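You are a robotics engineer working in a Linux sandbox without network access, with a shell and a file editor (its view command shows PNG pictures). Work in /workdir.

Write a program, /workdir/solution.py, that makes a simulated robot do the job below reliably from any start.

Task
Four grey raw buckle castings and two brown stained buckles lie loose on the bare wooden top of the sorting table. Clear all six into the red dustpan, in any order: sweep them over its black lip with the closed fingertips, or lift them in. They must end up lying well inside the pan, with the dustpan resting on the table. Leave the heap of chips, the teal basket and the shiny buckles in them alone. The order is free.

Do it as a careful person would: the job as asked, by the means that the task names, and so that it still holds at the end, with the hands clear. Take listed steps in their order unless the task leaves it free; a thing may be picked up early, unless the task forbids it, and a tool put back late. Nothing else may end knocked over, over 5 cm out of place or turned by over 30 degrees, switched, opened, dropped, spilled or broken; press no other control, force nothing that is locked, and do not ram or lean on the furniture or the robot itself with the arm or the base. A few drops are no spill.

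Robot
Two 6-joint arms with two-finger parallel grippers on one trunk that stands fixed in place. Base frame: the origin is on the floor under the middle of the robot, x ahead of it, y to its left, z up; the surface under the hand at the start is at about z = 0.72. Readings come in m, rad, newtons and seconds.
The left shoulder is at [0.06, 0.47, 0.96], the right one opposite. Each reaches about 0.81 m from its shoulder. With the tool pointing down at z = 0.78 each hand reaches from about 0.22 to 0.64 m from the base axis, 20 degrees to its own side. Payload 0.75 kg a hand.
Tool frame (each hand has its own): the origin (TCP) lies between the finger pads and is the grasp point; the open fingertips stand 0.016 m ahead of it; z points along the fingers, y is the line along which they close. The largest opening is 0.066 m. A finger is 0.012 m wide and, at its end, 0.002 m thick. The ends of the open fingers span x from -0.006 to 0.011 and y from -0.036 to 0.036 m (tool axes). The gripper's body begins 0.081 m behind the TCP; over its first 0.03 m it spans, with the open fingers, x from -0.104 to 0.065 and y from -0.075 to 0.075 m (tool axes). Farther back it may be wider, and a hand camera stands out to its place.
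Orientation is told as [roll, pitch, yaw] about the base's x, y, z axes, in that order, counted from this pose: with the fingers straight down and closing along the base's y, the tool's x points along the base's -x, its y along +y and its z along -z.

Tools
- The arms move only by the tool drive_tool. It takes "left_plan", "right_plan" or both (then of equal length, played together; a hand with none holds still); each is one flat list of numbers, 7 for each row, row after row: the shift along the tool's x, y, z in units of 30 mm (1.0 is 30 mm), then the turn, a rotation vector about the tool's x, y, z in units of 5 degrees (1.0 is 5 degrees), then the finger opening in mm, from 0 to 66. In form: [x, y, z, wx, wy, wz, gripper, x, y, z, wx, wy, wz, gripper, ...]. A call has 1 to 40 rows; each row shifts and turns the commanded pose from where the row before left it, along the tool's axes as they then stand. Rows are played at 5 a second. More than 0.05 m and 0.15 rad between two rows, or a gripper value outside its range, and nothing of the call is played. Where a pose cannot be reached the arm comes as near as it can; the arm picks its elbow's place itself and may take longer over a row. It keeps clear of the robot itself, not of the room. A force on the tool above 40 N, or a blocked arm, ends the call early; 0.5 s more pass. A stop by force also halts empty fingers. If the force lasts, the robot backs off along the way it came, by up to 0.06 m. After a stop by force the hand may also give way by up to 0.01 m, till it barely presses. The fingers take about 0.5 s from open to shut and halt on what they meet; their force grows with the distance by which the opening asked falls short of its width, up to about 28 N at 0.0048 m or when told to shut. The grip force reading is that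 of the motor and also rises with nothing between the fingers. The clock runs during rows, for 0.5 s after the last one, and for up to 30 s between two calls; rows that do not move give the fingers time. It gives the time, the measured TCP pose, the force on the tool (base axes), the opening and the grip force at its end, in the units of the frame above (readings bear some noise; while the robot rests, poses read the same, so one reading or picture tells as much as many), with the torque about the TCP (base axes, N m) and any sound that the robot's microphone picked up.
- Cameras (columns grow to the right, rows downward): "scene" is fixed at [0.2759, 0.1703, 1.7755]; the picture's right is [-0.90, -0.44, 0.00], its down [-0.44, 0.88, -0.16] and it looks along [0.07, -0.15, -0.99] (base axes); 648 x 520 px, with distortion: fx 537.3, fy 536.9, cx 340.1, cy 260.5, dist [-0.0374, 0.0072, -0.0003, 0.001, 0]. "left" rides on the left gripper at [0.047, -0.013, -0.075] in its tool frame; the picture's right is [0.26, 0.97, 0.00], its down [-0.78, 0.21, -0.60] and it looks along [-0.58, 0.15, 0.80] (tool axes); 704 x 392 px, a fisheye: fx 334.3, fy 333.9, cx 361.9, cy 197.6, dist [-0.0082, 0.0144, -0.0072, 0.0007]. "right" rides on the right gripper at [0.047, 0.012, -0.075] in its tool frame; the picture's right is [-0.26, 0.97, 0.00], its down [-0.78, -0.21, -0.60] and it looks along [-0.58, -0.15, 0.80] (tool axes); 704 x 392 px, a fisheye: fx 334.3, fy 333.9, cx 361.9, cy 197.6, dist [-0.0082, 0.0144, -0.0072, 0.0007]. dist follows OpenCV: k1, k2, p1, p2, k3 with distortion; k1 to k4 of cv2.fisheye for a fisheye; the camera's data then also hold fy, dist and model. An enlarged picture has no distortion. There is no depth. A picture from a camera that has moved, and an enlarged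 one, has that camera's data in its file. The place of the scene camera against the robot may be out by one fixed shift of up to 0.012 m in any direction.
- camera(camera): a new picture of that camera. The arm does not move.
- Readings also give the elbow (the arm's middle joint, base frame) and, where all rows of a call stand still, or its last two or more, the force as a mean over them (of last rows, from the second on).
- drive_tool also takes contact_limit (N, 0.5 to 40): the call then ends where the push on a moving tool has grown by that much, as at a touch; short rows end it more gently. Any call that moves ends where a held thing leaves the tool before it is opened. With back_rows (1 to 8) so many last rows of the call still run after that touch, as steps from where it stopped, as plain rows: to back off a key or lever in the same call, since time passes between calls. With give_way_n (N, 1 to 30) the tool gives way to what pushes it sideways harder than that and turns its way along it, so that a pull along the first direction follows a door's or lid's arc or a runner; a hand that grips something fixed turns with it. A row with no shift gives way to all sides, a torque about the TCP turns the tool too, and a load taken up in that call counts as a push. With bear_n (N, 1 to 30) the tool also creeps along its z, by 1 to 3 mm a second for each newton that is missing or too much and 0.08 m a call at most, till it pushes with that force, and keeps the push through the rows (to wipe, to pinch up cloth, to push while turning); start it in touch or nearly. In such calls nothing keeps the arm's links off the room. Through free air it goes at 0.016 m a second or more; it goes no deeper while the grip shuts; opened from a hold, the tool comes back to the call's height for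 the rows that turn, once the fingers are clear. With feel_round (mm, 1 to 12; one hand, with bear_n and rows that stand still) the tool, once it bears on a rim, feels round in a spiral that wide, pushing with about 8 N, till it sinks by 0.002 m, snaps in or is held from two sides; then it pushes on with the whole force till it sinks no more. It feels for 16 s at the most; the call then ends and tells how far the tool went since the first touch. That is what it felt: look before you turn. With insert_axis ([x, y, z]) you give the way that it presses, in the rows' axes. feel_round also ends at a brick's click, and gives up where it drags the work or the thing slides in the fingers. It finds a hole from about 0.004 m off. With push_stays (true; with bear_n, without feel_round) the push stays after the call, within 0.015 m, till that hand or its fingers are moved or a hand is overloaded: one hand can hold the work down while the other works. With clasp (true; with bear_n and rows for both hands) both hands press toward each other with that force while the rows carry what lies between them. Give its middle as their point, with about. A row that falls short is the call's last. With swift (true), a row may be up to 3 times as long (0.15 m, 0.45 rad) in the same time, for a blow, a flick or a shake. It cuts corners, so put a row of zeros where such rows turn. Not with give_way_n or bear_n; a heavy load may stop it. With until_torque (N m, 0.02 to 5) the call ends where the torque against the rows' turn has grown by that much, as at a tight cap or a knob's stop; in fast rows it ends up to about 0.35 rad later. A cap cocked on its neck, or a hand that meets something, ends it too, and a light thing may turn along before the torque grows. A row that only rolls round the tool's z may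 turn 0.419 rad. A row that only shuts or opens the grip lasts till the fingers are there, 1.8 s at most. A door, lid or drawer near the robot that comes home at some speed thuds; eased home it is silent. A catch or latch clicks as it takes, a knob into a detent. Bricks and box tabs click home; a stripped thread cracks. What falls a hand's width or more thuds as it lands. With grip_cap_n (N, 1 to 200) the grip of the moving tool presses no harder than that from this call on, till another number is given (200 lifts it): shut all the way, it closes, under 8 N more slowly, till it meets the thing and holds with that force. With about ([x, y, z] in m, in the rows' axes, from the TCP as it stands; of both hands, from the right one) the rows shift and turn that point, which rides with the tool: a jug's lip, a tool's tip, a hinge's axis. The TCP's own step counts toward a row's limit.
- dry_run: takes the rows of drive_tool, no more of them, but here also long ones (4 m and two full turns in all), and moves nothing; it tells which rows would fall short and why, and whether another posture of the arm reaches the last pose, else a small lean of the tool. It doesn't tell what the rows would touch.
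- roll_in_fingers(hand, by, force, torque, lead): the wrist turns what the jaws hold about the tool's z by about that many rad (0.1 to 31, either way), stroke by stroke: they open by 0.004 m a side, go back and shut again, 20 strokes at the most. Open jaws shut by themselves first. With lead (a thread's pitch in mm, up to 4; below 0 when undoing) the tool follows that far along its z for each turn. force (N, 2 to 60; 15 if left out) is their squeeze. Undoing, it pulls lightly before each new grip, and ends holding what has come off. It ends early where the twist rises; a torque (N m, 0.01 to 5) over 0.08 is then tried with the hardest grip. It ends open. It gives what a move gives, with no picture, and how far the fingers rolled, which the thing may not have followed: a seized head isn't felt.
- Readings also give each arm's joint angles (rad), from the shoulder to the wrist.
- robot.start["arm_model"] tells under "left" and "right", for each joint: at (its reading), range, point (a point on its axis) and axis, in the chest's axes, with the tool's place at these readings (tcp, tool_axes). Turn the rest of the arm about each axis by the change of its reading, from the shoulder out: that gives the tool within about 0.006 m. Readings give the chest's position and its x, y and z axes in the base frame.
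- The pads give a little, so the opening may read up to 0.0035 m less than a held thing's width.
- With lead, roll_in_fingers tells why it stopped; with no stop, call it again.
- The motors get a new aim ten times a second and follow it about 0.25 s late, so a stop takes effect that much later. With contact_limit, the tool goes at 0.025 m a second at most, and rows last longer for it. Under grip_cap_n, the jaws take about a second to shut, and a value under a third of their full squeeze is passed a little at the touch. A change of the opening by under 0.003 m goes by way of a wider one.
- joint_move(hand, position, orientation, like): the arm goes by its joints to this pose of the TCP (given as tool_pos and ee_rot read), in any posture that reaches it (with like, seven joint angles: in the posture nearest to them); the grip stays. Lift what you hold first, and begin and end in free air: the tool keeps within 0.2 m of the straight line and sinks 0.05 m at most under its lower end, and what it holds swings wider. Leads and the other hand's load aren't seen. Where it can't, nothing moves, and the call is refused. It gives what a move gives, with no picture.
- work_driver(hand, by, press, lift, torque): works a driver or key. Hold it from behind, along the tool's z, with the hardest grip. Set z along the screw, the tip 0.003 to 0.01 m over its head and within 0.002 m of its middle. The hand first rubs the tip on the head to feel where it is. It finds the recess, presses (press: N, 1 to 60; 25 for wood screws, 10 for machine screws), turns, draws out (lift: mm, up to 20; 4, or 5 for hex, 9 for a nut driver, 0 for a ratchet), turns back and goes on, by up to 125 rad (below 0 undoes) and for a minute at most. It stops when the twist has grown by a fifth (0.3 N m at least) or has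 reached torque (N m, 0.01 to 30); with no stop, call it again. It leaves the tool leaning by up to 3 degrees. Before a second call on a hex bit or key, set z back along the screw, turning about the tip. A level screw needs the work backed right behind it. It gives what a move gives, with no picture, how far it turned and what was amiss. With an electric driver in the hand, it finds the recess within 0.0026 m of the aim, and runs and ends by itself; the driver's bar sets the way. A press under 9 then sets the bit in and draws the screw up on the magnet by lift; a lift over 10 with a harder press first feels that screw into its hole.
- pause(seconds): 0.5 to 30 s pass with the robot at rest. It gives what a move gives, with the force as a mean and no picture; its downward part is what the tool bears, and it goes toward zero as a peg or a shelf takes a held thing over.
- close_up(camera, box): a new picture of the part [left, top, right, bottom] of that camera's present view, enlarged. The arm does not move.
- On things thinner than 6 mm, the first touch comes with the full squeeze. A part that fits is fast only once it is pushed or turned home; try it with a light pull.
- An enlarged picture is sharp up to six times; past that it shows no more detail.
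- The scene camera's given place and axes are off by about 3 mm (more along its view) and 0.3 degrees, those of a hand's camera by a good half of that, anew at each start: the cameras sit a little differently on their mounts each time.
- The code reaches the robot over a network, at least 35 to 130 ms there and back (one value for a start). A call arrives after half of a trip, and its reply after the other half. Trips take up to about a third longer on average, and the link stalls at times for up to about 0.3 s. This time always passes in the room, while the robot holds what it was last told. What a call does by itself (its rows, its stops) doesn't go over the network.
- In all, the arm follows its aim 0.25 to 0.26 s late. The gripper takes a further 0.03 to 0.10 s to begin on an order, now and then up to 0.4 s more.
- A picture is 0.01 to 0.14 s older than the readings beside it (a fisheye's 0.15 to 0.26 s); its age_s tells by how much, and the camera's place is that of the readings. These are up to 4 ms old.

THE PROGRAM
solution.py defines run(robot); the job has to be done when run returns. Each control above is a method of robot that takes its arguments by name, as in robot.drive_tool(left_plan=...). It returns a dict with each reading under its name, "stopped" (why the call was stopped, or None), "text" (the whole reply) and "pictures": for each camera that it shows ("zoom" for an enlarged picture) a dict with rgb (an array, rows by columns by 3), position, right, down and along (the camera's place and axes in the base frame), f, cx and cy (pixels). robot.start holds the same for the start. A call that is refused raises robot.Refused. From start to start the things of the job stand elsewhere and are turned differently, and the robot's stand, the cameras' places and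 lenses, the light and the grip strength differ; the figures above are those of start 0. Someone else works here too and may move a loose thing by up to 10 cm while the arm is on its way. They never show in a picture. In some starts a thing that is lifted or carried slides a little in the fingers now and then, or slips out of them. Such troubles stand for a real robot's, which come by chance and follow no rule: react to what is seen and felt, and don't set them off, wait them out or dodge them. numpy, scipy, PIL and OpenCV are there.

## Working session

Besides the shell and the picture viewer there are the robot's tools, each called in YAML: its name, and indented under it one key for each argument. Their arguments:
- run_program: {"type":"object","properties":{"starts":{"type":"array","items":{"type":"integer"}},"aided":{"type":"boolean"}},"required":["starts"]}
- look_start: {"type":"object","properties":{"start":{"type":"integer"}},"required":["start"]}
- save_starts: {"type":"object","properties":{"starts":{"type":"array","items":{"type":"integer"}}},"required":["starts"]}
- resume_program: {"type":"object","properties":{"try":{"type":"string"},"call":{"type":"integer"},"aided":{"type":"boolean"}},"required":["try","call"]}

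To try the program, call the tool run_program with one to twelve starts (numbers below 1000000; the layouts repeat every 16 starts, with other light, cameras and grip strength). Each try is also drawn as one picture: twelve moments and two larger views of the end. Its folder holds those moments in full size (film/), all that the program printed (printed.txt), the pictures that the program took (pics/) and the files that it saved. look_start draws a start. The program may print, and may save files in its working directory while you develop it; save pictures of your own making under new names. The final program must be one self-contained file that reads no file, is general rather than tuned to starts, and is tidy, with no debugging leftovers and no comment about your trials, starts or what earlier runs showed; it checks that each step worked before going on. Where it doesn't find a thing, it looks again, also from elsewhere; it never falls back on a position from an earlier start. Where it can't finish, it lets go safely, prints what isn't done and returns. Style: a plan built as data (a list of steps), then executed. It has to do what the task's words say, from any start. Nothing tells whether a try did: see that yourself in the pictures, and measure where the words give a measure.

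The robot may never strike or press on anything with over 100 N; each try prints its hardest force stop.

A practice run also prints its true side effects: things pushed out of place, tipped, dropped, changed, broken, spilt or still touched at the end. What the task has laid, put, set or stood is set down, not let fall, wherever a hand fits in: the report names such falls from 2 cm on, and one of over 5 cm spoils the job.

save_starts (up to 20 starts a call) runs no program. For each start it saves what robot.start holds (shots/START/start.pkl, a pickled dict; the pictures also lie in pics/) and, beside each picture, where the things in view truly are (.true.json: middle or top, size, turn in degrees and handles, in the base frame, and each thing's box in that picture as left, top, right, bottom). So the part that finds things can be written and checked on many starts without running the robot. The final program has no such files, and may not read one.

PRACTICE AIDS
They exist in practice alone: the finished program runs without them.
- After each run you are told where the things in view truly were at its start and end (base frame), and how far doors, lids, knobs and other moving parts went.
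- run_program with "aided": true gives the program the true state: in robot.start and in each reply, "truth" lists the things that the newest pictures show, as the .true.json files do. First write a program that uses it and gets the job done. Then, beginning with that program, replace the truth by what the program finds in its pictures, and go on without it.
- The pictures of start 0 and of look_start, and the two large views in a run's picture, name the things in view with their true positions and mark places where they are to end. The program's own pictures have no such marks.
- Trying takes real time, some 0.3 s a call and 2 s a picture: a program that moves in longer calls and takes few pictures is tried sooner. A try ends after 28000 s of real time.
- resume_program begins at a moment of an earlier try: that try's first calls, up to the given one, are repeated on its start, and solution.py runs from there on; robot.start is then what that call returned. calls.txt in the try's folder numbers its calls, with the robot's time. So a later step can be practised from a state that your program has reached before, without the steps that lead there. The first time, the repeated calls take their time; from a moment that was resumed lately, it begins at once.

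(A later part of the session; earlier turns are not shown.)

```bash
cd /workdir; ls runs; cat runs/004_start0/printed.txt; cat runs/004_start0/trace.txt | cut -c1-170 | sed -n 1,150p
```

```text
002_start0
003_start0
003_start1
003_start3
003_start6
004_start0
004_start1
004_start3
carry: stopped in row 5 (right hand): the held thing left the tool; the commanded pose is now the measured one
carry: stopped in row 14 (right hand): the held thing left the tool; the commanded pose is now the measured one
pinch: stopped in row 1 (left hand): the force on the tool passed its limit at 40 N (the readings are from after the stop); the commanded pose is now the measured one
straddle: stopped in row 1 (right hand): the force on the tool passed its limit at 47 N (the readings are from after the stop); the commanded pose is now the measured one
Done: all six pieces lie well inside the dustpan.
-- park
   2.2 l tip 252.6 637.9 h 279.2 hd -0 ln 0.1 roll -0.8 lag 2.6 -1.9 -0.8 F [7.8, 6.4, 4.6] op 66.1 
-- park
   5.4 r tip 246.4 -634.1 h 272.7 hd 0 ln -0.0 roll 1.4 lag -3.6 5.5 -7.3 F [-7.2, 6.6, -4.7] op 66.2 
   pan [ 0.3817 -0.002 ] 89.9
   pieces 631.3 269.7 -54d s=0.74; 591.0 165.0 -82d s=0.72; 451.0 228.3 -165d s=0.70; 502.5 348.6 61d s=0.68; 317.6 -150.0 92d s=0.65; 437.1 -150.0 91d s=0.64
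-- approach [0.5025 0.3486] hd -29 ln 0 op 0.052 cost -0.18
  13.0 l tip 484.3 320.3 h 124.9 hd -29 ln 0.5 roll 0.2 lag -1.4 2.4 4.9 F [-14.7, 5.9, -0.2] op 66.1 
  14.2 l tip 490.1 318.3 h 92.9 hd -29 ln 0.8 roll 0.3 lag 4.3 0.4 7.9 F [2.7, 0.6, 6.1] op 66.1 
  15.7 l tip 501.1 348.0 h 81.9 hd -29 ln 0.0 roll 0.2 lag -1.5 -0.6 3.9 F [-15.5, 3.3, 3.3] op 66.1 
   skew [-1.89  0.52  2.15]
   pieces 504.0 339.9 60d s=0.73
-- straddle
  17.9 l tip 504.4 341.7 h 44.5 hd -29 ln 0.1 roll -0.1 lag 0.4 1.9 4.5 F [-13.6, 4.9, 3.9] op 51.8 
  19.1 l tip 505.4 339.5 h 25.1 hd -29 ln 0.3 roll -0.1 lag 1.8 1.6 5.1 F [-9.2, 3.9, 5.6] op 51.8 
   pieces 504.8 340.6 61d s=0.74
  20.2 l tip 504.0 340.4 h 15.0 hd -30 ln -0.2 roll 0.3 lag 0.9 1.3 5.0 F [-13.5, 4.3, 4.5] op 51.8 
  21.0 l tip 503.9 339.1 h 7.6 hd -30 ln -0.3 roll 0.0 lag 0.1 -0.2 4.6 F [-14.3, 4.1, 5.8] op 51.8 
  21.8 l tip 503.9 338.9 h 4.8 hd -30 ln -0.3 roll 0.0 lag 0.1 -0.4 4.8 F [-14.1, 4.7, 6.2] op 51.8 
  22.7 l tip 504.2 339.1 h 2.0 hd -30 ln -0.3 roll 0.0 lag 0.4 -0.2 5.0 F [-14.3, 4.6, 5.8] op 51.8 
  23.5 l tip 504.5 338.9 h 0.9 hd -30 ln -0.2 roll 0.0 lag 0.7 -0.4 6.9 F [-14.3, 3.7, 10.6] op 51.8 
  24.4 l tip 504.6 338.9 h 0.9 hd -30 ln -0.2 roll 0.0 lag 0.8 -0.4 3.9 F [-15.0, 4.1, 7.0] op 52.1 
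   pieces 505.0 340.6 60d s=0.76
-- pinch [0.505  0.3406] hd -30 ln 0 op 0.052 cost -0.18
  26.3 l tip 505.2 338.6 h 1.0 hd -29 ln -0.0 roll -0.1 lag 1.4 -0.7 4.0 F [-12.9, 2.7, 5.0] op 30.5 
-- carry
  27.3 l tip 499.7 340.5 h 20.4 hd -29 ln -1.8 roll -0.5 lag -3.7 1.1 -13.7 F [6.2, -2.2, -9.1] op 30.5 
   pan [ 0.3833 -0.0101] 89.9
  31.4 l tip 328.4 60.5 h 34.7 hd -58 ln 0.1 roll 0.7 lag 4.8 3.9 0.7 F [-9.1, 15.0, 3.9] op 30.5 
-- set_down
  32.5 l tip 326.0 60.3 h 13.0 hd -58 ln -0.3 roll 0.2 lag 2.4 3.6 1.0 F [-8.6, 11.3, 5.0] op 30.5 
  33.3 l tip 326.1 60.0 h 10.0 hd -58 ln -0.3 roll 0.2 lag 2.5 3.3 1.0 F [-9.2, 13.5, 5.9] op 30.5 
  34.1 l tip 326.6 59.5 h 7.1 hd -58 ln -0.2 roll 0.2 lag 3.0 2.8 1.1 F [-6.6, 9.3, 5.7] op 30.5 
  34.9 l tip 326.4 60.0 h 4.7 hd -58 ln -0.3 roll 0.2 lag 2.8 3.3 1.7 F [-8.4, 13.7, 7.6] op 30.5 
  35.8 l tip 327.1 58.8 h 4.4 hd -58 ln 0.1 roll 0.2 lag 3.4 2.2 4.4 F [-8.9, 12.6, 9.3] op 30.5 
  36.6 l tip 327.7 57.6 h 4.4 hd -58 ln 0.4 roll 0.2 lag 4.0 1.1 7.4 F [-9.8, 13.0, 12.9] op 30.5 
  37.4 l tip 327.8 57.5 h 4.4 hd -58 ln 0.4 roll 0.2 lag 4.1 1.0 4.4 F [-5.4, 6.1, 9.0] op 30.5 
-- release
  38.4 l tip 328.0 57.5 h 4.4 hd -57 ln 0.4 roll 0.2 lag 4.3 1.0 4.4 F [-4.9, 8.2, 9.0] op 40.5 
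  40.4 l tip 324.6 62.9 h 107.5 hd -57 ln -2.4 roll 0.2 lag 1.3 5.7 -20.6 F [0.1, 0.7, -8.6] op 40.5 
-- approach [0.451  0.2283] hd -75 ln 0 op 0.052 cost -0.12
  42.1 l tip 416.2 219.1 h 108.4 hd -75 ln -1.3 roll -0.7 lag -0.6 -0.7 -11.6 F [14.4, -10.8, -3.8] op 65.3 
  43.3 l tip 420.7 217.6 h 91.8 hd -75 ln 0.5 roll 0.8 lag 3.4 -1.9 6.8 F [1.9, -1.6, 5.7] op 65.3 
  44.9 l tip 450.7 228.7 h 81.7 hd -75 ln 0.1 roll 0.4 lag -0.4 0.4 3.7 F [-14.0, 8.9, 2.1] op 65.3 
   skew [-1.68  1.04  2.5 ]
   pieces 454.3 219.2 -166d s=0.78
-- straddle
  46.9 l tip 454.8 221.9 h 43.9 hd -75 ln -0.6 roll 0.2 lag 0.6 2.5 3.9 F [-12.2, 9.5, 5.0] op 52.3 
  48.1 l tip 455.7 218.5 h 24.2 hd -76 ln 0.2 roll 0.1 lag 2.0 1.8 4.2 F [-9.1, 5.7, 4.8] op 52.3 
   pieces 453.9 219.0 -166d s=0.77
  49.4 l tip 456.7 217.3 h 15.4 hd -76 ln 0.6 roll 0.4 lag 4.6 0.3 5.4 F [-6.5, 5.4, 5.1] op 52.3 
  50.2 l tip 454.5 218.9 h 8.5 hd -76 ln 0.0 roll -0.1 lag 5.3 0.2 5.5 F [-4.4, 2.3, 4.1] op 52.3 
  51.0 l tip 453.7 219.2 h 5.4 hd -76 ln -0.1 roll -0.3 lag 4.6 0.5 5.4 F [-2.8, 1.5, 4.8] op 52.3 
  51.9 l tip 453.6 219.1 h 2.8 hd -76 ln -0.1 roll -0.3 lag 4.5 0.4 5.8 F [-3.6, 1.9, 5.4] op 52.3 
  52.7 l tip 452.9 219.8 h 0.5 hd -76 ln -0.2 roll -0.3 lag 3.8 1.0 6.5 F [-8.1, 5.7, 10.0] op 52.3 
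  53.5 l tip 453.1 219.8 h 0.5 hd -76 ln -0.2 roll -0.3 lag 4.0 1.0 9.5 F [-8.1, 6.0, 12.9] op 52.3 
  54.3 l tip 453.1 219.8 h 0.4 hd -76 ln -0.2 roll -0.3 lag 4.0 1.0 6.4 F [-8.4, 6.3, 11.8] op 52.3 
   pieces 453.8 218.7 -165d s=0.78
-- pinch [0.4538 0.2187] hd -75 ln 0 op 0.052 cost -0.12
  55.6 l tip 453.0 219.3 h 0.5 hd -77 ln -0.2 roll -0.2 lag 3.8 0.5 6.5 F [-2.3, 1.8, 10.2] op 29.9 
-- carry
  56.6 l tip 448.7 222.6 h 19.8 hd -76 ln -1.4 roll -1.3 lag -0.1 3.5 -14.3 F [13.0, -8.4, -9.2] op 29.8 
   pan [ 0.3905 -0.0142] 88.0
  59.5 l tip 393.9 55.9 h 37.5 hd -52 ln 0.3 roll 0.8 lag 5.8 3.4 3.5 F [-12.4, 18.0, 5.2] op 2.0 
-- set_down
  60.4 l tip 393.4 53.8 h 37.3 hd -52 ln 0.6 roll 0.3 lag 5.3 1.3 7.3 F [-8.9, 11.8, 8.1] op 2.0 
  61.2 l tip 393.7 52.8 h 37.1 hd -52 ln 0.6 roll 0.2 lag 5.6 0.3 10.1 F [-13.2, 16.5, 10.9] op 2.0 
  62.0 l tip 393.9 52.5 h 37.1 hd -52 ln 0.7 roll 0.2 lag 5.8 0.1 13.1 F [-9.8, 13.9, 14.0] op 2.0 
  63.0 l tip 394.1 52.3 h 37.1 hd -52 ln 0.8 roll 0.2 lag 6.0 -0.1 10.1 F [-3.7, 5.5, 11.4] op 2.0 
-- release
  64.1 l tip 391.4 53.6 h 30.1 hd -52 ln 0.0 roll -0.1 lag 3.5 1.1 3.1 F [-7.7, 10.0, 3.5] op 11.9 
  65.5 l tip 367.9 39.1 h 30.7 hd -52 ln -0.7 roll -0.1 lag 3.7 4.8 -4.3 F [-10.7, 14.1, 1.3] op 11.9 
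  67.1 l tip 364.4 41.5 h 104.5 hd -52 ln -2.6 roll -0.0 lag 0.5 6.8 -23.6 F [0.7, 0.8, -7.2] op 11.9 
  67.9 l tip 364.1 41.3 h 112.3 hd -52 ln -2.7 roll -0.1 lag 0.2 6.6 -24.3 F [0.5, 0.3, -8.2] op 11.9 
-- approach [0.591 0.165] hd 8 ln 16 op 0.052 cost 0.15
  70.8 l tip 584.6 197.7 h 122.5 hd 8 ln 16.1 roll 0.3 lag -1.5 -2.0 2.5 F [-20.5, 13.1, -0.6] op 66.0 
  72.0 l tip 588.8 196.6 h 92.3 hd 8 ln 16.6 roll 0.1 lag 2.6 -3.1 7.3 F [3.0, -2.7, 5.7] op 66.0 
  73.6 l tip 591.9 166.7 h 79.9 hd 8 ln 16.1 roll 0.4 lag 0.9 1.6 1.9 F [-18.2, 12.8, 1.9] op 66.0 
   skew [-1.72  0.93  3.02]
   pieces 595.2 157.3 -80d s=0.70
-- straddle
  75.6 l tip 595.7 160.5 h 41.7 hd 10 ln 16.0 roll 0.7 lag 0.6 3.1 1.7 F [-20.8, 16.1, 4.8] op 52.0 
  76.8 l tip 596.9 157.1 h 22.2 hd 10 ln 16.0 roll 0.1 lag 2.2 2.8 2.2 F [-17.9, 12.3, 4.6] op 52.0 
   pieces 595.8 156.0 -80d s=0.78
  78.0 l tip 596.8 154.6 h 14.0 hd 11 ln 16.1 roll -0.6 lag 3.1 1.6 4.0 F [-12.4, 9.2, 6.1] op 52.0 
  78.8 l tip 596.4 154.6 h 9.0 hd 11 ln 16.1 roll -0.6 lag 3.6 0.3 6.0 F [-1.3, 2.1, 4.8] op 52.0 
  79.6 l tip 596.3 154.8 h 5.5 hd 11 ln 16.2 roll -0.6 lag 3.5 0.5 5.5 F [-0.9, 0.8, 5.3] op 52.0 
  80.4 l tip 596.0 154.7 h 3.8 hd 10 ln 16.1 roll -0.4 lag 3.2 0.4 6.8 F [-16.8, 11.6, 8.5] op 52.0 
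  81.2 l tip 596.3 154.5 h 3.7 hd 11 ln 16.2 roll -0.3 lag 3.5 0.1 9.7 F [-23.3, 16.0, 11.6] op 52.8 
  82.1 l tip 596.3 154.5 h 3.7 hd 11 ln 16.2 roll -0.2 lag 3.5 0.1 6.7 F [-4.0, 2.9, 8.9] op 52.8 
   pieces 595.8 156.8 -79d s=0.78
-- pinch [0.5958 0.1568] hd 11 ln 16 op 0.052 cost 0.15
  83.9 l tip 597.7 155.0 h 3.5 hd 10 ln 16.5 roll -0.1 lag 4.8 0.6 6.5 F [-17.3, 12.0, 7.2] op 30.5 
-- draw_nearer
  85.1 l tip 591.4 158.7 h 3.8 hd 11 ln 14.9 roll 1.0 lag -1.0 4.0 -20.1 F [24.9, -16.3, -9.3] op 30.5 
  86.5 l tip 537.2 182.1 h 4.0 hd 11 ln 15.0 roll 1.5 lag -1.6 5.0 -17.9 F [18.1, -12.6, -8.1] op 30.5 
-- set_down
  87.4 l tip 537.0 182.0 h 4.2 hd 11 ln 15.2 roll 1.4 lag -1.8 4.9 -14.7 F [10.4, -7.7, -5.6] op 30.5 
  88.2 l tip 537.9 181.3 h 4.5 hd 11 ln 15.3 roll 1.1 lag -1.0 4.3 -11.4 F [9.8, -6.9, -4.8] op 30.5 
  89.1 l tip 538.3 180.7 h 4.5 hd 11 ln 15.5 roll 0.9 lag -0.7 3.7 -8.4 F [4.5, -2.4, -1.6] op 30.5 
  89.9 l tip 539.5 180.0 h 5.1 hd 11 ln 15.8 roll 0.6 lag 0.4 3.1 -4.9 F [0.5, -0.9, -0.2] op 30.5 
  90.7 l tip 540.2 179.3 h 5.2 hd 11 ln 16.0 roll 0.5 lag 1.1 2.4 -1.8 F [-1.3, 0.6, 2.6] op 30.5 
  91.5 l tip 540.6 179.0 h 5.3 hd 11 ln 16.1 roll 0.5 lag 1.4 2.1 1.3 F [-12.8, 9.6, 5.9] op 30.5 
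  92.4 l tip 540.8 178.9 h 5.4 hd 11 ln 16.1 roll 0.5 lag 1.6 2.0 -1.6 F [-7.6, 5.7, 2.9] op 30.5 
-- release
  93.7 l tip 540.3 179.0 h 5.3 hd 11 ln 16.0 roll 0.4 lag 1.2 2.1 -1.7 F [-10.8, 9.1, 1.7] op 40.3 
  95.7 l tip 535.8 181.0 h 104.6 hd 11 ln 14.4 roll 2.0 lag -2.8 3.8 -23.3 F [0.4, 0.3, -8.5] op 40.3 
  96.5 l tip 536.0 181.2 h 112.9 hd 11 ln 14.4 roll 2.0 lag -2.6 4.0 -23.4 F [-0.1, 0.8, -8.9] op 40.3 
-- approach [0.5392 0.1767] hd 11 ln 16 op 0.052 cost 0.15
  97.8 l tip 533.5 210.6 h 122.4 hd 10 ln 0.8 roll 0.3 lag 0.6 -0.7 2.4 F [-20.5, 11.0, 0.4] op 66.1 
  99.0 l tip 536.0 208.7 h 91.8 hd 10 ln 0.8 roll -0.1 lag 3.0 -2.4 6.8 F [3.7, -2.6, 4.5] op 66.1 
 100.5 l tip 540.6 178.8 h 79.7 hd 11 ln 0.5 roll 0.1 lag 1.3 2.0 1.7 F [-21.0, 14.6, 1.4] op 66.1 
   skew [-1.47  1.14  2.91]
   pieces 538.8 183.3 -79d s=0.73
-- straddle
 102.6 l tip 542.1 181.4 h 46.1 hd 10 ln 0.5 roll 0.1 lag 3.1 -2.0 6.1 F [3.2, -2.7, 4.4] op 52.0 
 103.8 l tip 539.9 183.5 h 26.0 hd 10 ln 0.4 roll 0.0 lag 4.2 -1.9 6.0 F [4.0, -3.6, 5.9] op 52.0 
   pieces 538.9 183.0 -81d s=0.78
 104.9 l tip 537.0 184.5 h 14.3 hd 10 ln -0.5 roll 0.1 lag 2.4 -0.4 4.3 F [-8.6, 4.5, 5.6] op 52.0 
 105.8 l tip 537.6 185.1 h 5.2 hd 10 ln -0.4 roll 0.2 lag 1.3 1.7 2.2 F [-15.6, 9.9, 5.7] op 52.0 
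 106.7 l tip 537.9 184.9 h 2.7 hd 9 ln -0.2 roll 0.2 lag 1.5 1.5 2.7 F [-15.6, 9.2, 6.3] op 52.0 
 107.5 l tip 538.0 184.7 h 0.6 hd 9 ln -0.3 roll 0.2 lag 1.7 1.3 3.6 F [-19.9, 12.5, 6.9] op 51.6 
 108.3 l tip 538.6 184.0 h 0.4 hd 9 ln -0.2 roll 0.1 lag 2.2 0.6 6.4 F [-21.1, 12.4, 10.3] op 51.5 
 109.1 l tip 538.9 183.8 h 0.4 hd 9 ln -0.1 roll 0.1 lag 2.5 0.4 9.4 F [-25.9, 15.7, 14.2] op 51.1 
 110.0 l tip 538.9 183.7 h 0.3 hd 9 ln -0.1 roll 0.1 lag 2.5 0.3 6.3 F [-14.1, 8.2, 10.8] op 50.7 
   pieces 539.3 182.3 -80d s=0.76
-- pinch [0.5393 0.1823] hd 10 ln 0 op 0.052 cost -0.13
 111.3 l tip 539.8 183.7 h 0.6 hd 9 ln 0.0 roll 0.0 lag 3.4 0.3 6.6 F [-6.1, 3.9, 9.3] op 30.6 
-- carry
 112.5 l tip 533.8 187.4 h 12.6 hd 9 ln -1.6 roll 1.3 lag -2.1 3.7 -21.5 F [16.4, -10.3, -9.1] op 30.6 
 113.3 l tip 533.8 187.4 h 19.4 hd 9 ln -1.6 roll 1.2 lag -2.1 3.8 -21.1 F [16.7, -11.2, -8.7] op 30.6 
   pan [ 0.3597 -0.0852] 87.5
 116.2 l tip 418.5 120.1 h 15.9 hd -54 ln -2.0 roll -0.0 lag 0.3 5.7 -18.2 F [15.1, -15.4, -8.3] op 30.6 
 117.0 l tip 418.0 119.7 h 16.0 hd -54 ln -2.0 roll 0.1 lag -0.2 5.3 -18.1 F [13.7, -14.6, -7.6] op 30.6 
 118.8 l tip 415.4 -17.1 h 33.3 hd -54 ln 9.8 roll 0.8 lag 2.7 3.7 -0.7 F [-15.2, 22.1, 2.7] op 30.6 
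-- set_down
 119.9 l tip 414.3 -18.1 h 12.0 hd -54 ln 9.5 roll 0.3 lag 1.5 2.6 -0.0 F [-13.9, 19.2, 4.4] op 30.6 
 120.7 l tip 414.5 -18.1 h 8.9 hd -54 ln 9.5 roll 0.3 lag 1.7 2.6 -0.1 F [-12.5, 16.6, 5.5] op 30.6 
 121.5 l tip 415.6 -19.4 h 7.2 hd -54 ln 9.7 roll 0.3 lag 2.8 1.3 1.2 F [-16.1, 20.8, 6.8] op 30.6 
 122.3 l tip 415.9 -19.9 h 7.0 hd -54 ln 9.9 roll 0.3 lag 3.1 0.9 4.0 F [-13.3, 17.6, 9.1] op 30.6 
 123.2 l tip 416.6 -20.6 h 6.4 hd -54 ln 10.1 roll 0.3 lag 3.7 0.2 6.4 F [-10.6, 13.6, 9.6] op 30.6 
 124.0 l tip 416.7 -20.8 h 6.4 hd -54 ln 10.2 roll 0.3 lag 3.8 0.1 3.4 F [-6.1, 6.8, 7.7] op 30.6 
-- release
 125.0 l tip 416.7 -20.3 h 5.9 hd -54 ln 10.1 roll 0.3 lag 3.8 0.5 2.9 F [-15.1, 20.2, 6.2] op 40.4 
 127.2 l tip 412.9 -14.4 h 98.4 hd -54 ln 7.1 roll 0.2 lag 0.6 5.8 -29.6 F [-0.2, 1.8, -7.3] op 40.4 
 128.0 l tip 412.9 -15.1 h 111.8 hd -54 ln 7.0 roll 0.2 lag 0.6 5.0 -30.8 F [0.4, 1.5, -8.4] op 40.4 
-- approach [0.6313 0.2697] hd 36 ln 16 op 0.052 cost 0.18
 131.6 l tip 609.9 297.2 h 120.9 hd 36 ln 16.1 roll -0.2 lag -0.9 -0.7 0.9 F [-21.4, 8.7, 0.8] op 65.5 
 132.8 l tip 613.2 296.2 h 90.0 hd 36 ln 16.4 roll -0.3 lag 2.3 -1.8 5.0 F [-0.2, -1.2, 4.8] op 65.5 
 134.3 l tip 632.8 270.8 h 80.2 hd 36 ln 16.4 roll -0.1 lag 1.4 1.1 2.2 F [-25.6, 12.0, 2.8] op 65.5 
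```

```bash
cd /workdir; grep -n -B8 -A3 'pieces $' runs/004_start1/trace.txt | head -60 | cut -c1-170; ls runs/004_start1/pics | head -100; head -80 runs/004_start1/calls.txt | cut -c1-150
```

```text
195--- release
196- 167.7 l tip 490.7 55.9 h 6.6 hd -44 ln 7.8 roll 0.0 lag 7.1 0.0 21.6 F [-2.6, 1.6, 0.5] op 40.4 
197- 169.8 l tip 483.0 62.7 h 120.6 hd -44 ln 5.5 roll -0.2 lag -0.1 6.4 -7.4 F [-1.6, 1.9, -8.3] op 40.4 
198--- approach [0.6764 0.2795] hd -21 ln 20 op 0.052 cost 0.16
199- 171.6 l tip 661.1 250.6 h 137.5 hd -21 ln 21.1 roll -0.9 lag -2.9 4.0 17.4 F [-23.6, 8.1, -0.1] op 65.9 
200- 172.8 l tip 667.0 249.1 h 108.5 hd -21 ln 22.1 roll -0.8 lag 2.8 2.6 23.4 F [5.4, -2.2, 6.7] op 65.9 
201- 174.3 l tip 676.4 281.8 h 96.2 hd -21 ln 21.5 roll -0.9 lag -0.4 2.6 18.1 F [-14.9, 4.3, 3.0] op 65.9 
202-   skew [ 0.36 -0.05  1.54]
203:   pieces 
204-!! approach: the piece is no longer where it was seen
205--- put_back
206--- release
--
211--- park
212-   pan [ 0.4273 -0.0075] 89.2
213-   pieces 436.8 57.8 -138d s=0.82; 491.5 59.5 46d s=0.81; 371.3 61.8 38d s=0.80; 675.0 280.1 -111d s=0.73; 369.8 -159.3 90d s=0.69; 490.6 -159.4 90d s=0.63
214--- approach [0.675  0.2801] hd -21 ln 20 op 0.052 cost 0.16
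215- 189.5 l tip 662.3 253.9 h 138.3 hd -20 ln 21.4 roll -0.9 lag -0.6 6.8 18.2 F [-25.4, 10.7, -0.5] op 65.9 
216- 190.7 l tip 666.1 251.3 h 109.1 hd -20 ln 21.9 roll -0.9 lag 3.1 4.2 24.0 F [5.9, -1.6, 5.5] op 65.9 
217- 192.1 l tip 675.4 281.6 h 98.5 hd -20 ln 21.6 roll -0.9 lag 0.0 1.8 20.4 F [-11.1, 2.8, 3.8] op 65.9 
218-   skew [ 0.67 -0.34  1.71]
219:   pieces 
220-!! approach: the piece is no longer where it was seen
221--- put_back
222--- release
--
227--- park
228-   pan [ 0.4274 -0.0074] 89.2
229-   pieces 436.8 57.8 -138d s=0.82; 491.5 59.5 46d s=0.81; 371.3 61.8 38d s=0.80; 675.0 280.2 -111d s=0.74; 369.8 -159.3 90d s=0.69; 490.6 -159.3 90d s=0.63
230--- approach [0.675  0.2802] hd -21 ln 20 op 0.052 cost 0.16
231- 207.2 l tip 660.9 255.6 h 137.5 hd -20 ln 21.5 roll -1.1 lag -2.0 8.5 17.4 F [-24.1, 8.6, -2.2] op 65.9 
232- 208.4 l tip 666.0 252.6 h 108.5 hd -20 ln 22.0 roll -1.1 lag 2.9 5.6 23.4 F [6.3, -1.7, 5.2] op 65.9 
233- 209.8 l tip 674.8 282.9 h 98.2 hd -20 ln 21.5 roll -1.2 lag -0.5 3.2 20.1 F [-11.8, 3.9, 3.6] op 65.9 
234-   skew [ 0.65 -0.04  1.54]
235:   pieces 
236-!! approach: the piece is no longer where it was seen
237--- put_back
238--- release
--
243--- park
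244-   pan [ 0.4273 -0.0075] 89.2
245-   pieces 436.9 57.8 -138d s=0.82; 491.5 59.5 46d s=0.81; 371.3 61.8 38d s=0.80; 675.0 280.2 -111d s=0.73; 369.8 -159.3 90d s=0.69; 490.6 -159.4 90d s=0.63
246--- approach [0.675  0.2802] hd -21 ln 20 op 0.052 cost 0.16
247- 224.8 l tip 661.2 254.8 h 138.7 hd -20 ln 21.6 roll -1.1 lag -1.7 7.7 18.6 F [-24.1, 8.4, -1.5] op 65.9 
248- 226.0 l tip 665.9 252.4 h 108.2 hd -20 ln 22.0 roll -1.0 lag 2.9 5.4 23.1 F [5.7, -1.0, 5.8] op 65.9 
249- 227.5 l tip 674.3 282.5 h 96.6 hd -20 ln 21.5 roll -1.1 lag -1.1 2.8 18.5 F [-20.3, 4.2, 2.7] op 65.9 
250-   skew [0.79 0.08 1.24]
251:   pieces 
252-!! approach: the piece is no longer where it was seen
253--- put_back
254--- release
--
259--- park
260-   pan [ 0.4274 -0.0075] 89.2
261-   pieces 436.8 57.8 -138d s=0.82; 491.5 59.5 46d s=0.81; 371.3 61.8 38d s=0.80; 675.0 280.1 -111d s=0.74; 369.8 -159.3 90d s=0.69; 490.6 -159.3 90d s=0.63
262--- approach [0.675  0.2801] hd -21 ln 20 op 0.052 cost 0.16
263- 242.8 l tip 661.3 255.5 h 137.9 hd -20 ln 21.8 roll -1.0 lag -1.6 8.4 17.8 F [-23.6, 8.4, -2.0] op 65.9 
264- 244.0 l tip 665.7 252.5 h 107.8 hd -20 ln 22.1 roll -0.9 lag 2.7 5.5 22.7 F [6.8, -1.8, 6.2] op 65.9 
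265- 245.4 l tip 674.3 282.5 h 96.2 hd -20 ln 21.4 roll -1.0 lag -1.0 2.7 18.1 F [-16.6, 4.5, 2.9] op 65.9 
266-   skew [0.58 0.1  1.42]
000_left.json
000_left.png
000_right.json
000_right.png
000_scene.json
000_scene.png
004_scene.json
004_scene.png
005_zoom.json
005_zoom.png
006_zoom.json
006_zoom.png
007_zoom.json
007_zoom.png
008_zoom.json
008_zoom.png
009_zoom.json
009_zoom.png
010_zoom.json
010_zoom.png
011_zoom.json
011_zoom.png
012_zoom.json
012_zoom.png
016_left.json
016_left.png
018_left.json
018_left.png
022_left.json
022_left.png
031_left.json
031_left.png
034_scene.json
034_scene.png
048_left.json
048_left.png
050_left.json
050_left.png
054_left.json
054_left.png
063_left.json
063_left.png
066_scene.json
066_scene.png
072_scene.json
072_scene.png
073_zoom.json
073_zoom.png
074_zoom.json
074_zoom.png
075_zoom.json
075_zoom.png
076_zoom.json
076_zoom.png
077_zoom.json
077_zoom.png
078_zoom.json
078_zoom.png
079_zoom.json
079_zoom.png
080_zoom.json
080_zoom.png
084_left.json
084_left.png
086_left.json
086_left.png
090_left.json
090_left.png
100_left.json
100_left.png
103_scene.json
103_scene.png
109_scene.json
109_scene.png
110_zoom.json
110_zoom.png
111_zoom.json
111_zoom.png
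112_zoom.json
112_zoom.png
113_zoom.json
113_zoom.png
114_zoom.json
114_zoom.png
115_zoom.json
115_zoom.png
116_zoom.json
116_zoom.png
117_zoom.json
117_zoom.png
121_left.json
121_left.png
123_left.json
123_left.png
127_left.json
127_left.png
139_left.json
139_left.png
142_scene.json
142_scene.png
1 2.2 s drive_tool
2 5.4 s drive_tool
3 5.4 s camera
4 6.0 s close_up
5 6.2 s close_up
6 6.3 s close_up
7 6.5 s close_up
8 6.6 s close_up
9 6.7 s close_up
10 6.9 s close_up
11 7.0 s close_up
12 12.7 s drive_tool
13 13.9 s drive_tool
14 13.9 s camera
15 15.3 s drive_tool
16 15.4 s camera
17 17.3 s drive_tool
18 18.4 s drive_tool
19 18.5 s camera
20 19.5 s drive_tool
21 20.2 s drive_tool
22 21.0 s drive_tool
23 21.8 s drive_tool
24 22.6 s drive_tool
25 23.4 s drive_tool
26 24.1 s drive_tool
27 24.2 s camera
28 25.4 s drive_tool
29 26.5 s drive_tool
30 26.6 s camera
31 29.4 s drive_tool
32 30.4 s drive_tool
33 31.1 s drive_tool
34 32.1 s drive_tool
35 32.9 s drive_tool
36 33.7 s drive_tool
37 34.4 s drive_tool
38 35.9 s drive_tool
39 37.9 s drive_tool
40 39.5 s drive_tool
41 40.7 s drive_tool
42 40.8 s camera
43 42.2 s drive_tool
44 42.2 s camera
45 44.1 s drive_tool
46 45.3 s drive_tool
47 45.3 s camera
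48 46.3 s drive_tool
49 47.2 s drive_tool
50 47.9 s drive_tool
51 48.7 s drive_tool
52 49.5 s drive_tool
53 50.3 s drive_tool
54 51.1 s drive_tool
55 51.1 s camera
56 52.8 s drive_tool
57 53.8 s drive_tool
58 53.8 s camera
59 55.6 s drive_tool
60 56.6 s drive_tool
61 58.3 s drive_tool
62 61.5 s drive_tool
63 61.6 s camera
64 62.2 s close_up
65 62.4 s close_up
66 62.6 s close_up
67 62.8 s close_up
68 63.0 s close_up
69 63.1 s close_up
70 63.3 s close_up
71 63.5 s close_up
72 69.2 s drive_tool
73 70.4 s drive_tool
74 70.4 s camera
75 71.8 s drive_tool
76 71.9 s camera
77 73.9 s drive_tool
78 75.1 s drive_tool
79 75.1 s camera
80 76.3 s drive_tool
```

```bash
cd /workdir; grep -n camera runs/004_start1/calls.txt | sed -n 15,40p; cat runs/004_start0/trace.txt | cut -c1-190 | sed -n '150,420p' | grep -v "^ *[0-9.]* [lr] tip" | head -120
```

```text
79:79 75.1 s camera
88:88 81.8 s camera
91:91 84.7 s camera
96:96 93.8 s camera
107:107 103.1 s camera
109:109 104.6 s camera
112:112 107.6 s camera
123:123 115.6 s camera
126:126 118.0 s camera
144:144 137.1 s camera
146:146 138.5 s camera
149:149 141.6 s camera
162:162 151.4 s camera
165:165 153.8 s camera
183:183 172.9 s camera
185:185 174.3 s camera
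189:189 180.6 s camera
200:200 190.7 s camera
202:202 192.2 s camera
206:206 198.4 s camera
217:217 208.4 s camera
219:219 209.9 s camera
223:223 216.1 s camera
234:234 226.1 s camera
236:236 227.5 s camera
240:240 233.7 s camera
   skew [-2.15  0.78  2.7 ]
   pieces 634.2 261.9 -54d s=0.61
-- straddle
   pieces 635.2 262.2 -53d s=0.76
   pieces 635.4 262.7 -51d s=0.76
-- pinch [0.6354 0.2627] hd 39 ln 16 op 0.052 cost 0.18
-- draw_nearer
-- set_down
-- release
-- approach [0.5761 0.2538] hd 39 ln 16 op 0.052 cost 0.18
   skew [-1.86  0.81  2.78]
   pieces 574.4 256.0 -53d s=0.78
-- straddle
   pieces 573.5 256.7 -51d s=0.79
   pieces 573.5 256.6 -51d s=0.78
-- pinch [0.5735 0.2566] hd 39 ln 0 op 0.052 cost -0.09
-- carry
   pan [ 0.3584 -0.0852] 88.5
-- set_down
-- release
-- park
-- approach [ 0.4371 -0.15  ] hd 1 ln 0 op 0.052 cost -0.13
   skew [-1.35 -1.28 -1.57]
   pieces 438.5 -160.8 91d s=0.72
-- straddle
   pieces 439.5 -160.5 90d s=0.75
   pieces 439.8 -160.6 90d s=0.69
-- pinch [ 0.4398 -0.1606] hd 90 ln 4 op 0.061 cost 0.65
-- carry
   pan [ 0.3563 -0.0836] 87.6
!! carry: stopped in row 5 (right hand): the held thing left the tool; the commanded pose is now the measured one
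-- put_back
-- release
-- park
-- park
   pan [ 0.3567 -0.0833] 87.7
   pieces 381.9 55.7 -142d s=0.84; 327.6 -68.0 -156d s=0.84; 415.0 -19.9 -144d s=0.83; 302.9 -10.7 30d s=0.81; 322.4 -167.4 91d s=0.65; 445.1 -225.4 122d s=0.53
-- approach [0.3819 0.0557] hd -52 ln 0 op 0.052 cost -0.20
   skew [-0.99  1.49  2.97]
   pieces 381.9 64.5 -141d s=0.84
-- straddle
   pieces 383.1 63.2 -140d s=0.67
   pieces 386.9 59.4 -138d s=0.64
-- pinch [0.3869 0.0594] hd -48 ln 0 op 0.052 cost -0.20
-- carry
   pan [ 0.3546 -0.0765] 86.0
-- set_down
-- release
-- park
-- approach [ 0.4451 -0.2254] hd 32 ln 0 op 0.052 cost -0.20
   skew [-1.81 -1.76 -1.43]
   pieces 442.6 -218.4 121d s=0.67
-- straddle
   pieces 442.9 -219.0 120d s=0.72
   pieces 443.5 -219.2 121d s=0.71
-- pinch [ 0.4435 -0.2192] hd 31 ln 0 op 0.052 cost -0.20
-- carry
   pan NONE
!! carry: stopped in row 14 (right hand): the held thing left the tool; the commanded pose is now the measured one
-- put_back
-- release
-- park
-- park
   pan [ 0.3513 -0.0757] 86.1
   pieces 358.7 -6.7 -150d s=0.83; 412.2 -14.0 -146d s=0.83; 323.2 -59.0 -158d s=0.83; 301.0 -0.5 29d s=0.81; 417.1 88.4 152d s=0.77; 322.2 -165.4 92d s=0.65
-- approach [0.4171 0.0884] hd -118 ln 0 op 0.052 cost -0.08
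   skew [-1.24  1.06  2.2 ]
   pieces 417.0 93.0 152d s=0.71
-- straddle
   pieces 415.9 92.8 152d s=0.62
   pieces 418.8 89.8 151d s=0.61
-- pinch [0.4188 0.0898] hd -119 ln 0 op 0.052 cost -0.08
!! pinch: stopped in row 1 (left hand): the force on the tool passed its limit at 40 N (the readings are from after the stop); the commanded pose is now the measured one
-- put_back
-- set_down
-- release
-- park
-- park
   pan [ 0.3501 -0.0787] 85.3
   pieces 355.8 -8.4 -151d s=0.84; 409.2 -15.1 -147d s=0.83; 320.8 -61.2 -158d s=0.83; 298.3 -2.6 29d s=0.82; 417.1 89.5 155d s=0.69; 322.2 -163.0 91d s=0.60
-- approach [0.4171 0.0895] hd -115 ln 0 op 0.052 cost -0.08
   skew [-1.26  1.23  1.95]
   pieces 416.7 92.7 156d s=0.65
-- straddle
   pieces 416.2 92.3 156d s=0.62
   pieces 416.4 92.0 156d s=0.60
-- pinch [0.4164 0.092 ] hd -114 ln 0 op 0.052 cost -0.08
-- carry
   pan [ 0.3571 -0.0814] 81.7
-- set_down
-- release
-- park
-- approach [ 0.3222 -0.163 ] hd 1 ln 8 op 0.042 cost 1.44
   skew [-0.87 -2.27 -1.72]
   pieces 319.8 -161.5 90d s=0.77
-- straddle
   pieces 319.7 -161.6 89d s=0.63
!! straddle: stopped in row 1 (right hand): the force on the tool passed its limit at 47 N (the readings are from after the stop); the commanded pose is now the measured one
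-- put_back
-- release
-- park
-- park
   pan [ 0.3521 -0.0527] 84.9
   pieces 416.0 -59.9 -158d s=0.85; 354.1 -68.2 -157d s=0.85; 278.7 -66.4 66d s=0.82; 318.9 -71.2 -134d s=0.80; 389.9 -77.9 -145d s=0.79; 321.8 -160.5 91d s=0.58
-- approach [ 0.3218 -0.1605] hd 1 ln 16 op 0.052 cost 0.95
```

```bash
cd /workdir; cat runs/004_start0/trace.txt | cut -c1-190 | grep -n -B32 -A8 '!! pinch'; cat runs/004_start0/trace.txt | cut -c1-190 | grep -n -B16 -A8 '!! straddle'
```

```text
309- 273.6 r tip 437.6 -222.2 h 30.1 hd 30 ln -1.8 roll -0.0 lag -3.0 -3.3 -4.0 F [3.4, 2.1, -7.5] op 27.2 
310-   pan NONE
311- 275.4 r tip 436.4 -222.3 h 76.5 hd 30 ln -2.1 roll 0.1 lag -4.1 -3.4 -5.5 F [-1.1, -0.5, -8.0] op 27.2 
312- 278.8 r tip 401.8 52.7 h 75.9 hd 47 ln 22.9 roll -0.9 lag 9.2 -68.3 -5.5 F [12.9, 19.6, -6.7] op 0.0 stopped in row 14 (right hand): the held thing left the tool; the commanded pose is now 
313-!! carry: stopped in row 14 (right hand): the held thing left the tool; the commanded pose is now the measured one
314--- put_back
315--- release
316- 279.8 r tip 401.5 49.8 h 76.3 hd 47 ln 22.6 roll -0.8 lag -0.3 -2.8 0.4 F [13.5, 20.9, -4.6] op 10.1 
317- 281.1 r tip 400.3 47.2 h 124.0 hd 47 ln 22.4 roll -0.9 lag -1.5 -5.3 -3.9 F [-0.4, -1.2, -8.0] op 10.1 
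318--- park
319--- park
320- 285.1 r tip 247.3 -640.2 h 273.9 hd 0 ln 1.3 roll 2.7 lag -3.1 -1.0 -6.1 F [-6.9, 6.9, -5.6] op 65.9 
321-   pan [ 0.3513 -0.0757] 86.1
322-   pieces 358.7 -6.7 -150d s=0.83; 412.2 -14.0 -146d s=0.83; 323.2 -59.0 -158d s=0.83; 301.0 -0.5 29d s=0.81; 417.1 88.4 152d s=0.77; 322.2 -165.4 92d s=0.65
323--- approach [0.4171 0.0884] hd -118 ln 0 op 0.052 cost -0.08
324- 294.4 l tip 389.5 110.8 h 116.6 hd -118 ln -1.3 roll 0.1 lag 3.1 5.6 -3.5 F [-10.2, 11.1, 2.7] op 65.7 
325- 295.6 l tip 392.3 107.1 h 85.0 hd -118 ln -1.1 roll 0.8 lag 5.7 2.1 0.0 F [2.4, -2.4, 5.8] op 65.7 
326- 297.1 l tip 419.4 93.0 h 75.0 hd -118 ln -1.3 roll 0.5 lag 2.0 4.4 -3.1 F [-14.1, 14.8, 1.4] op 65.7 
327-   skew [-1.24  1.06  2.2 ]
328-   pieces 417.0 93.0 152d s=0.71
329--- straddle
330- 299.0 l tip 422.9 95.1 h 39.6 hd -118 ln -1.4 roll 0.5 lag 5.6 1.8 -0.5 F [-0.1, -0.4, 5.1] op 52.3 
331- 300.2 l tip 416.8 94.6 h 18.2 hd -118 ln 0.1 roll -0.1 lag 5.4 3.4 -1.8 F [-2.0, 1.5, 5.2] op 52.3 
332-   pieces 415.9 92.8 152d s=0.62
333- 301.3 l tip 416.6 94.9 h 7.9 hd -118 ln 0.1 roll -0.1 lag 6.1 5.4 -2.1 F [-1.3, 2.1, 4.5] op 52.3 
334- 302.1 l tip 416.4 93.4 h 4.5 hd -118 ln -0.0 roll 0.2 lag 6.5 6.1 1.5 F [-11.6, 13.7, 10.1] op 51.6 
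335- 303.0 l tip 417.6 92.0 h 4.3 hd -118 ln -0.0 roll 0.5 lag 7.7 4.7 4.3 F [-11.3, 13.5, 12.0] op 51.5 
336- 303.8 l tip 419.0 90.3 h 4.1 hd -118 ln 0.2 roll 0.9 lag 9.0 3.1 7.1 F [-8.0, 9.8, 14.1] op 51.7 
337- 304.6 l tip 419.1 90.1 h 4.1 hd -118 ln 0.2 roll 0.9 lag 9.1 2.9 4.1 F [-8.8, 11.2, 11.5] op 51.7 
338-   pieces 418.8 89.8 151d s=0.61
339--- pinch [0.4188 0.0898] hd -119 ln 0 op 0.052 cost -0.08
340- 305.8 l tip 420.6 88.8 h 5.6 hd -118 ln 0.3 roll 1.3 lag 10.5 1.7 5.6 F [5.9, -5.9, 0.3] op 15.1 stopped in row 1 (left hand): the force on the tool passed its limit at 40 N (the readings a
341:!! pinch: stopped in row 1 (left hand): the force on the tool passed its limit at 40 N (the readings are from after the stop); the commanded pose is now the measured one
342--- put_back
343--- set_down
344- 307.2 l tip 420.6 89.3 h 5.6 hd -118 ln 0.1 roll 1.3 lag 0.0 0.4 3.0 F [-6.9, 8.2, 2.1] op 0.0 
345- 308.0 l tip 420.7 89.1 h 5.7 hd -118 ln 0.1 roll 1.3 lag 0.1 0.2 6.1 F [-8.1, 8.9, 4.2] op 0.0 
346- 308.8 l tip 421.6 88.2 h 5.5 hd -118 ln 0.2 roll 1.7 lag 0.9 -0.6 8.9 F [-6.0, 7.9, 6.9] op 0.0 
347- 309.6 l tip 421.7 88.1 h 5.4 hd -118 ln 0.2 roll 1.7 lag 1.0 -0.7 5.8 F [-4.2, 7.5, 4.2] op 0.0 
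348--- release
349- 310.6 l tip 421.8 87.8 h 5.5 hd -118 ln 0.4 roll 1.7 lag 1.1 -1.0 5.9 F [-1.4, -0.4, 5.1] op 9.9 
394--- park
395- 358.9 l tip 250.3 637.2 h 276.2 hd -0 ln 0.8 roll -1.0 lag 0.1 -2.5 -3.8 F [-6.2, -6.5, -6.4] op 65.8 
396--- approach [ 0.3222 -0.163 ] hd 1 ln 8 op 0.042 cost 1.44
397- 361.8 r tip 322.2 -203.5 h 135.1 hd 1 ln 9.1 roll 1.4 lag -1.2 -5.9 15.1 F [-7.3, -9.0, 2.5] op 65.9 
398- 363.0 r tip 327.6 -196.7 h 103.1 hd 1 ln 9.7 roll 1.9 lag 4.0 0.8 18.1 F [1.0, 0.6, 5.7] op 65.9 
399- 364.5 r tip 325.2 -164.5 h 93.4 hd 1 ln 9.5 roll 1.6 lag 2.5 -2.0 15.4 F [-6.6, -10.5, 1.6] op 65.9 
400-   skew [-0.87 -2.27 -1.72]
401-   pieces 319.8 -161.5 90d s=0.77
402--- straddle
403- 366.5 r tip 324.1 -162.4 h 58.6 hd -0 ln 9.7 roll 1.5 lag 3.9 -1.3 18.6 F [-6.6, -10.7, 7.4] op 42.1 
404- 367.7 r tip 324.2 -157.4 h 42.7 hd 0 ln 8.5 roll 0.8 lag 8.1 2.6 22.7 F [-7.2, -11.1, 12.3] op 41.7 
405-   pieces 319.7 -161.6 89d s=0.63
406- 368.8 r tip 325.9 -153.4 h 41.9 hd -0 ln 9.1 roll 1.9 lag 14.0 10.3 31.9 F [2.4, 2.3, 26.1] op 41.0 
407- 369.8 r tip 325.1 -153.5 h 41.3 hd -1 ln 10.1 roll 3.1 lag 16.8 17.5 38.3 F [3.8, 5.3, 31.4] op 41.7 
408- 370.6 r tip 324.7 -153.1 h 40.9 hd -1 ln 10.4 roll 3.1 lag 16.3 17.9 40.9 F [3.2, 4.6, 26.8] op 41.3 
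409- 371.9 r tip 325.5 -151.5 h 41.3 hd -1 ln 10.6 roll 3.6 lag 17.0 19.4 44.3 F [-0.3, 0.0, 4.2] op 41.9 stopped in row 1 (right hand): the force on the tool passed its limit at 47 N (the readi
410:!! straddle: stopped in row 1 (right hand): the force on the tool passed its limit at 47 N (the readings are from after the stop); the commanded pose is now the measured one
411--- put_back
412--- release
413- 373.7 r tip 325.5 -151.2 h 41.8 hd -0 ln 10.6 roll 3.6 lag 0.0 0.3 0.5 F [0.0, -0.7, 0.0] op 52.3 
414- 375.4 r tip 322.6 -155.4 h 116.0 hd -1 ln 9.8 roll 2.4 lag -2.7 -3.6 -12.0 F [-0.5, -1.3, -9.7] op 51.8 
415--- park
416--- park
417- 378.4 r tip 249.5 -634.1 h 276.2 hd 0 ln 0.7 roll 1.0 lag -0.7 5.6 -3.8 F [-6.8, 6.6, -5.3] op 65.8 
418-   pan [ 0.3521 -0.0527] 84.9
```

```bash
cd /workdir; ls runs/004_start1/pics | grep -E '18[0-9]_left'; ls runs/004_start0/pics | grep -E 'scene.png|right.png' | tr '\n' ' '; python3 - <<'E'
import cv2, numpy as np
a=cv2.imread('runs/004_start1/pics/184_left.png'); b=cv2.imread('runs/004_start1/pics/186_left.png')
cv2.imwrite('view/fail1.png', cv2.resize(np.vstack([a,b]),None,fx=1.4,fy=1.4))
E
```

```text
182_left.json
182_left.png
000_right.png 000_scene.png 004_scene.png 033_scene.png 067_scene.png 133_scene.png 199_scene.png 214_right.png 216_right.png 219_right.png 227_right.png 230_scene.png 236_scene.png 263_scene.png 277_right.png 279_right.png 282_right.png 293_right.png 296_scene.png 302_scene.png 336_scene.png 364_scene.png 381_right.png 383_right.png 386_right.png 394_scene.png 405_right.png 407_right.png 410_right.png 417_right.png 431_right.png 433_right.png 436_right.png 444_right.png 447_scene.png 461_scene.png [ WARN:0@0.011] global loadsave.cpp:275 findDecoder imread_('runs/004_start1/pics/184_left.png'): can't open/read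 file: check file path/integrity
[ WARN:0@0.011] global loadsave.cpp:275 findDecoder imread_('runs/004_start1/pics/186_left.png'): can't open/read file: check file path/integrity
Traceback (most recent call last):
  File "<stdin>", line 3, in <module>
cv2.error: OpenCV(4.12.0) :-1: error: (-5:Bad argument) in function 'resize'
> Overload resolution failed:
>  - src data type = object is not supported
>  - Expected Ptr<cv::UMat> for argument 'src'
```

View /workdir/view/fail1.png

```text
The path /workdir/view/fail1.png does not exist. Please provide a valid path.
```

```bash
cd /workdir; ls runs/004_start1/pics | grep -E 'left.png' | tr '\n' ' '; ls runs/004_start1/pics | wc -l
```

```text
000_left.png 016_left.png 018_left.png 022_left.png 031_left.png 048_left.png 050_left.png 054_left.png 063_left.png 084_left.png 086_left.png 090_left.png 100_left.png 121_left.png 123_left.png 127_left.png 139_left.png 162_left.png 165_left.png 168_left.png 182_left.png 206_left.png 208_left.png 224_left.png 226_left.png 241_left.png 244_left.png 259_left.png 261_left.png 277_left.png 279_left.png 295_left.png 297_left.png 313_left.png 315_left.png 331_left.png 333_left.png 349_left.png 351_left.png 367_left.png 369_left.png 385_left.png 387_left.png 402_left.png 404_left.png 374
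```

```bash
cd /workdir; python3 - <<'E'
import cv2, numpy as np
a=cv2.imread('runs/004_start1/pics/206_left.png'); b=cv2.imread('runs/004_start1/pics/208_left.png')
cv2.imwrite('view/fail1.png', cv2.resize(np.vstack([a,b]),None,fx=1.4,fy=1.4))
ims=[cv2.imread(f'runs/004_start0/pics/{n}_scene.png')[60:460,100:560] for n in ('067','133','236','302','364','394')]
cv2.imwrite('view/fail0.png', np.vstack([np.hstack(ims[:3]),np.hstack(ims[3:])]))
E
```

```text
(no output)
```

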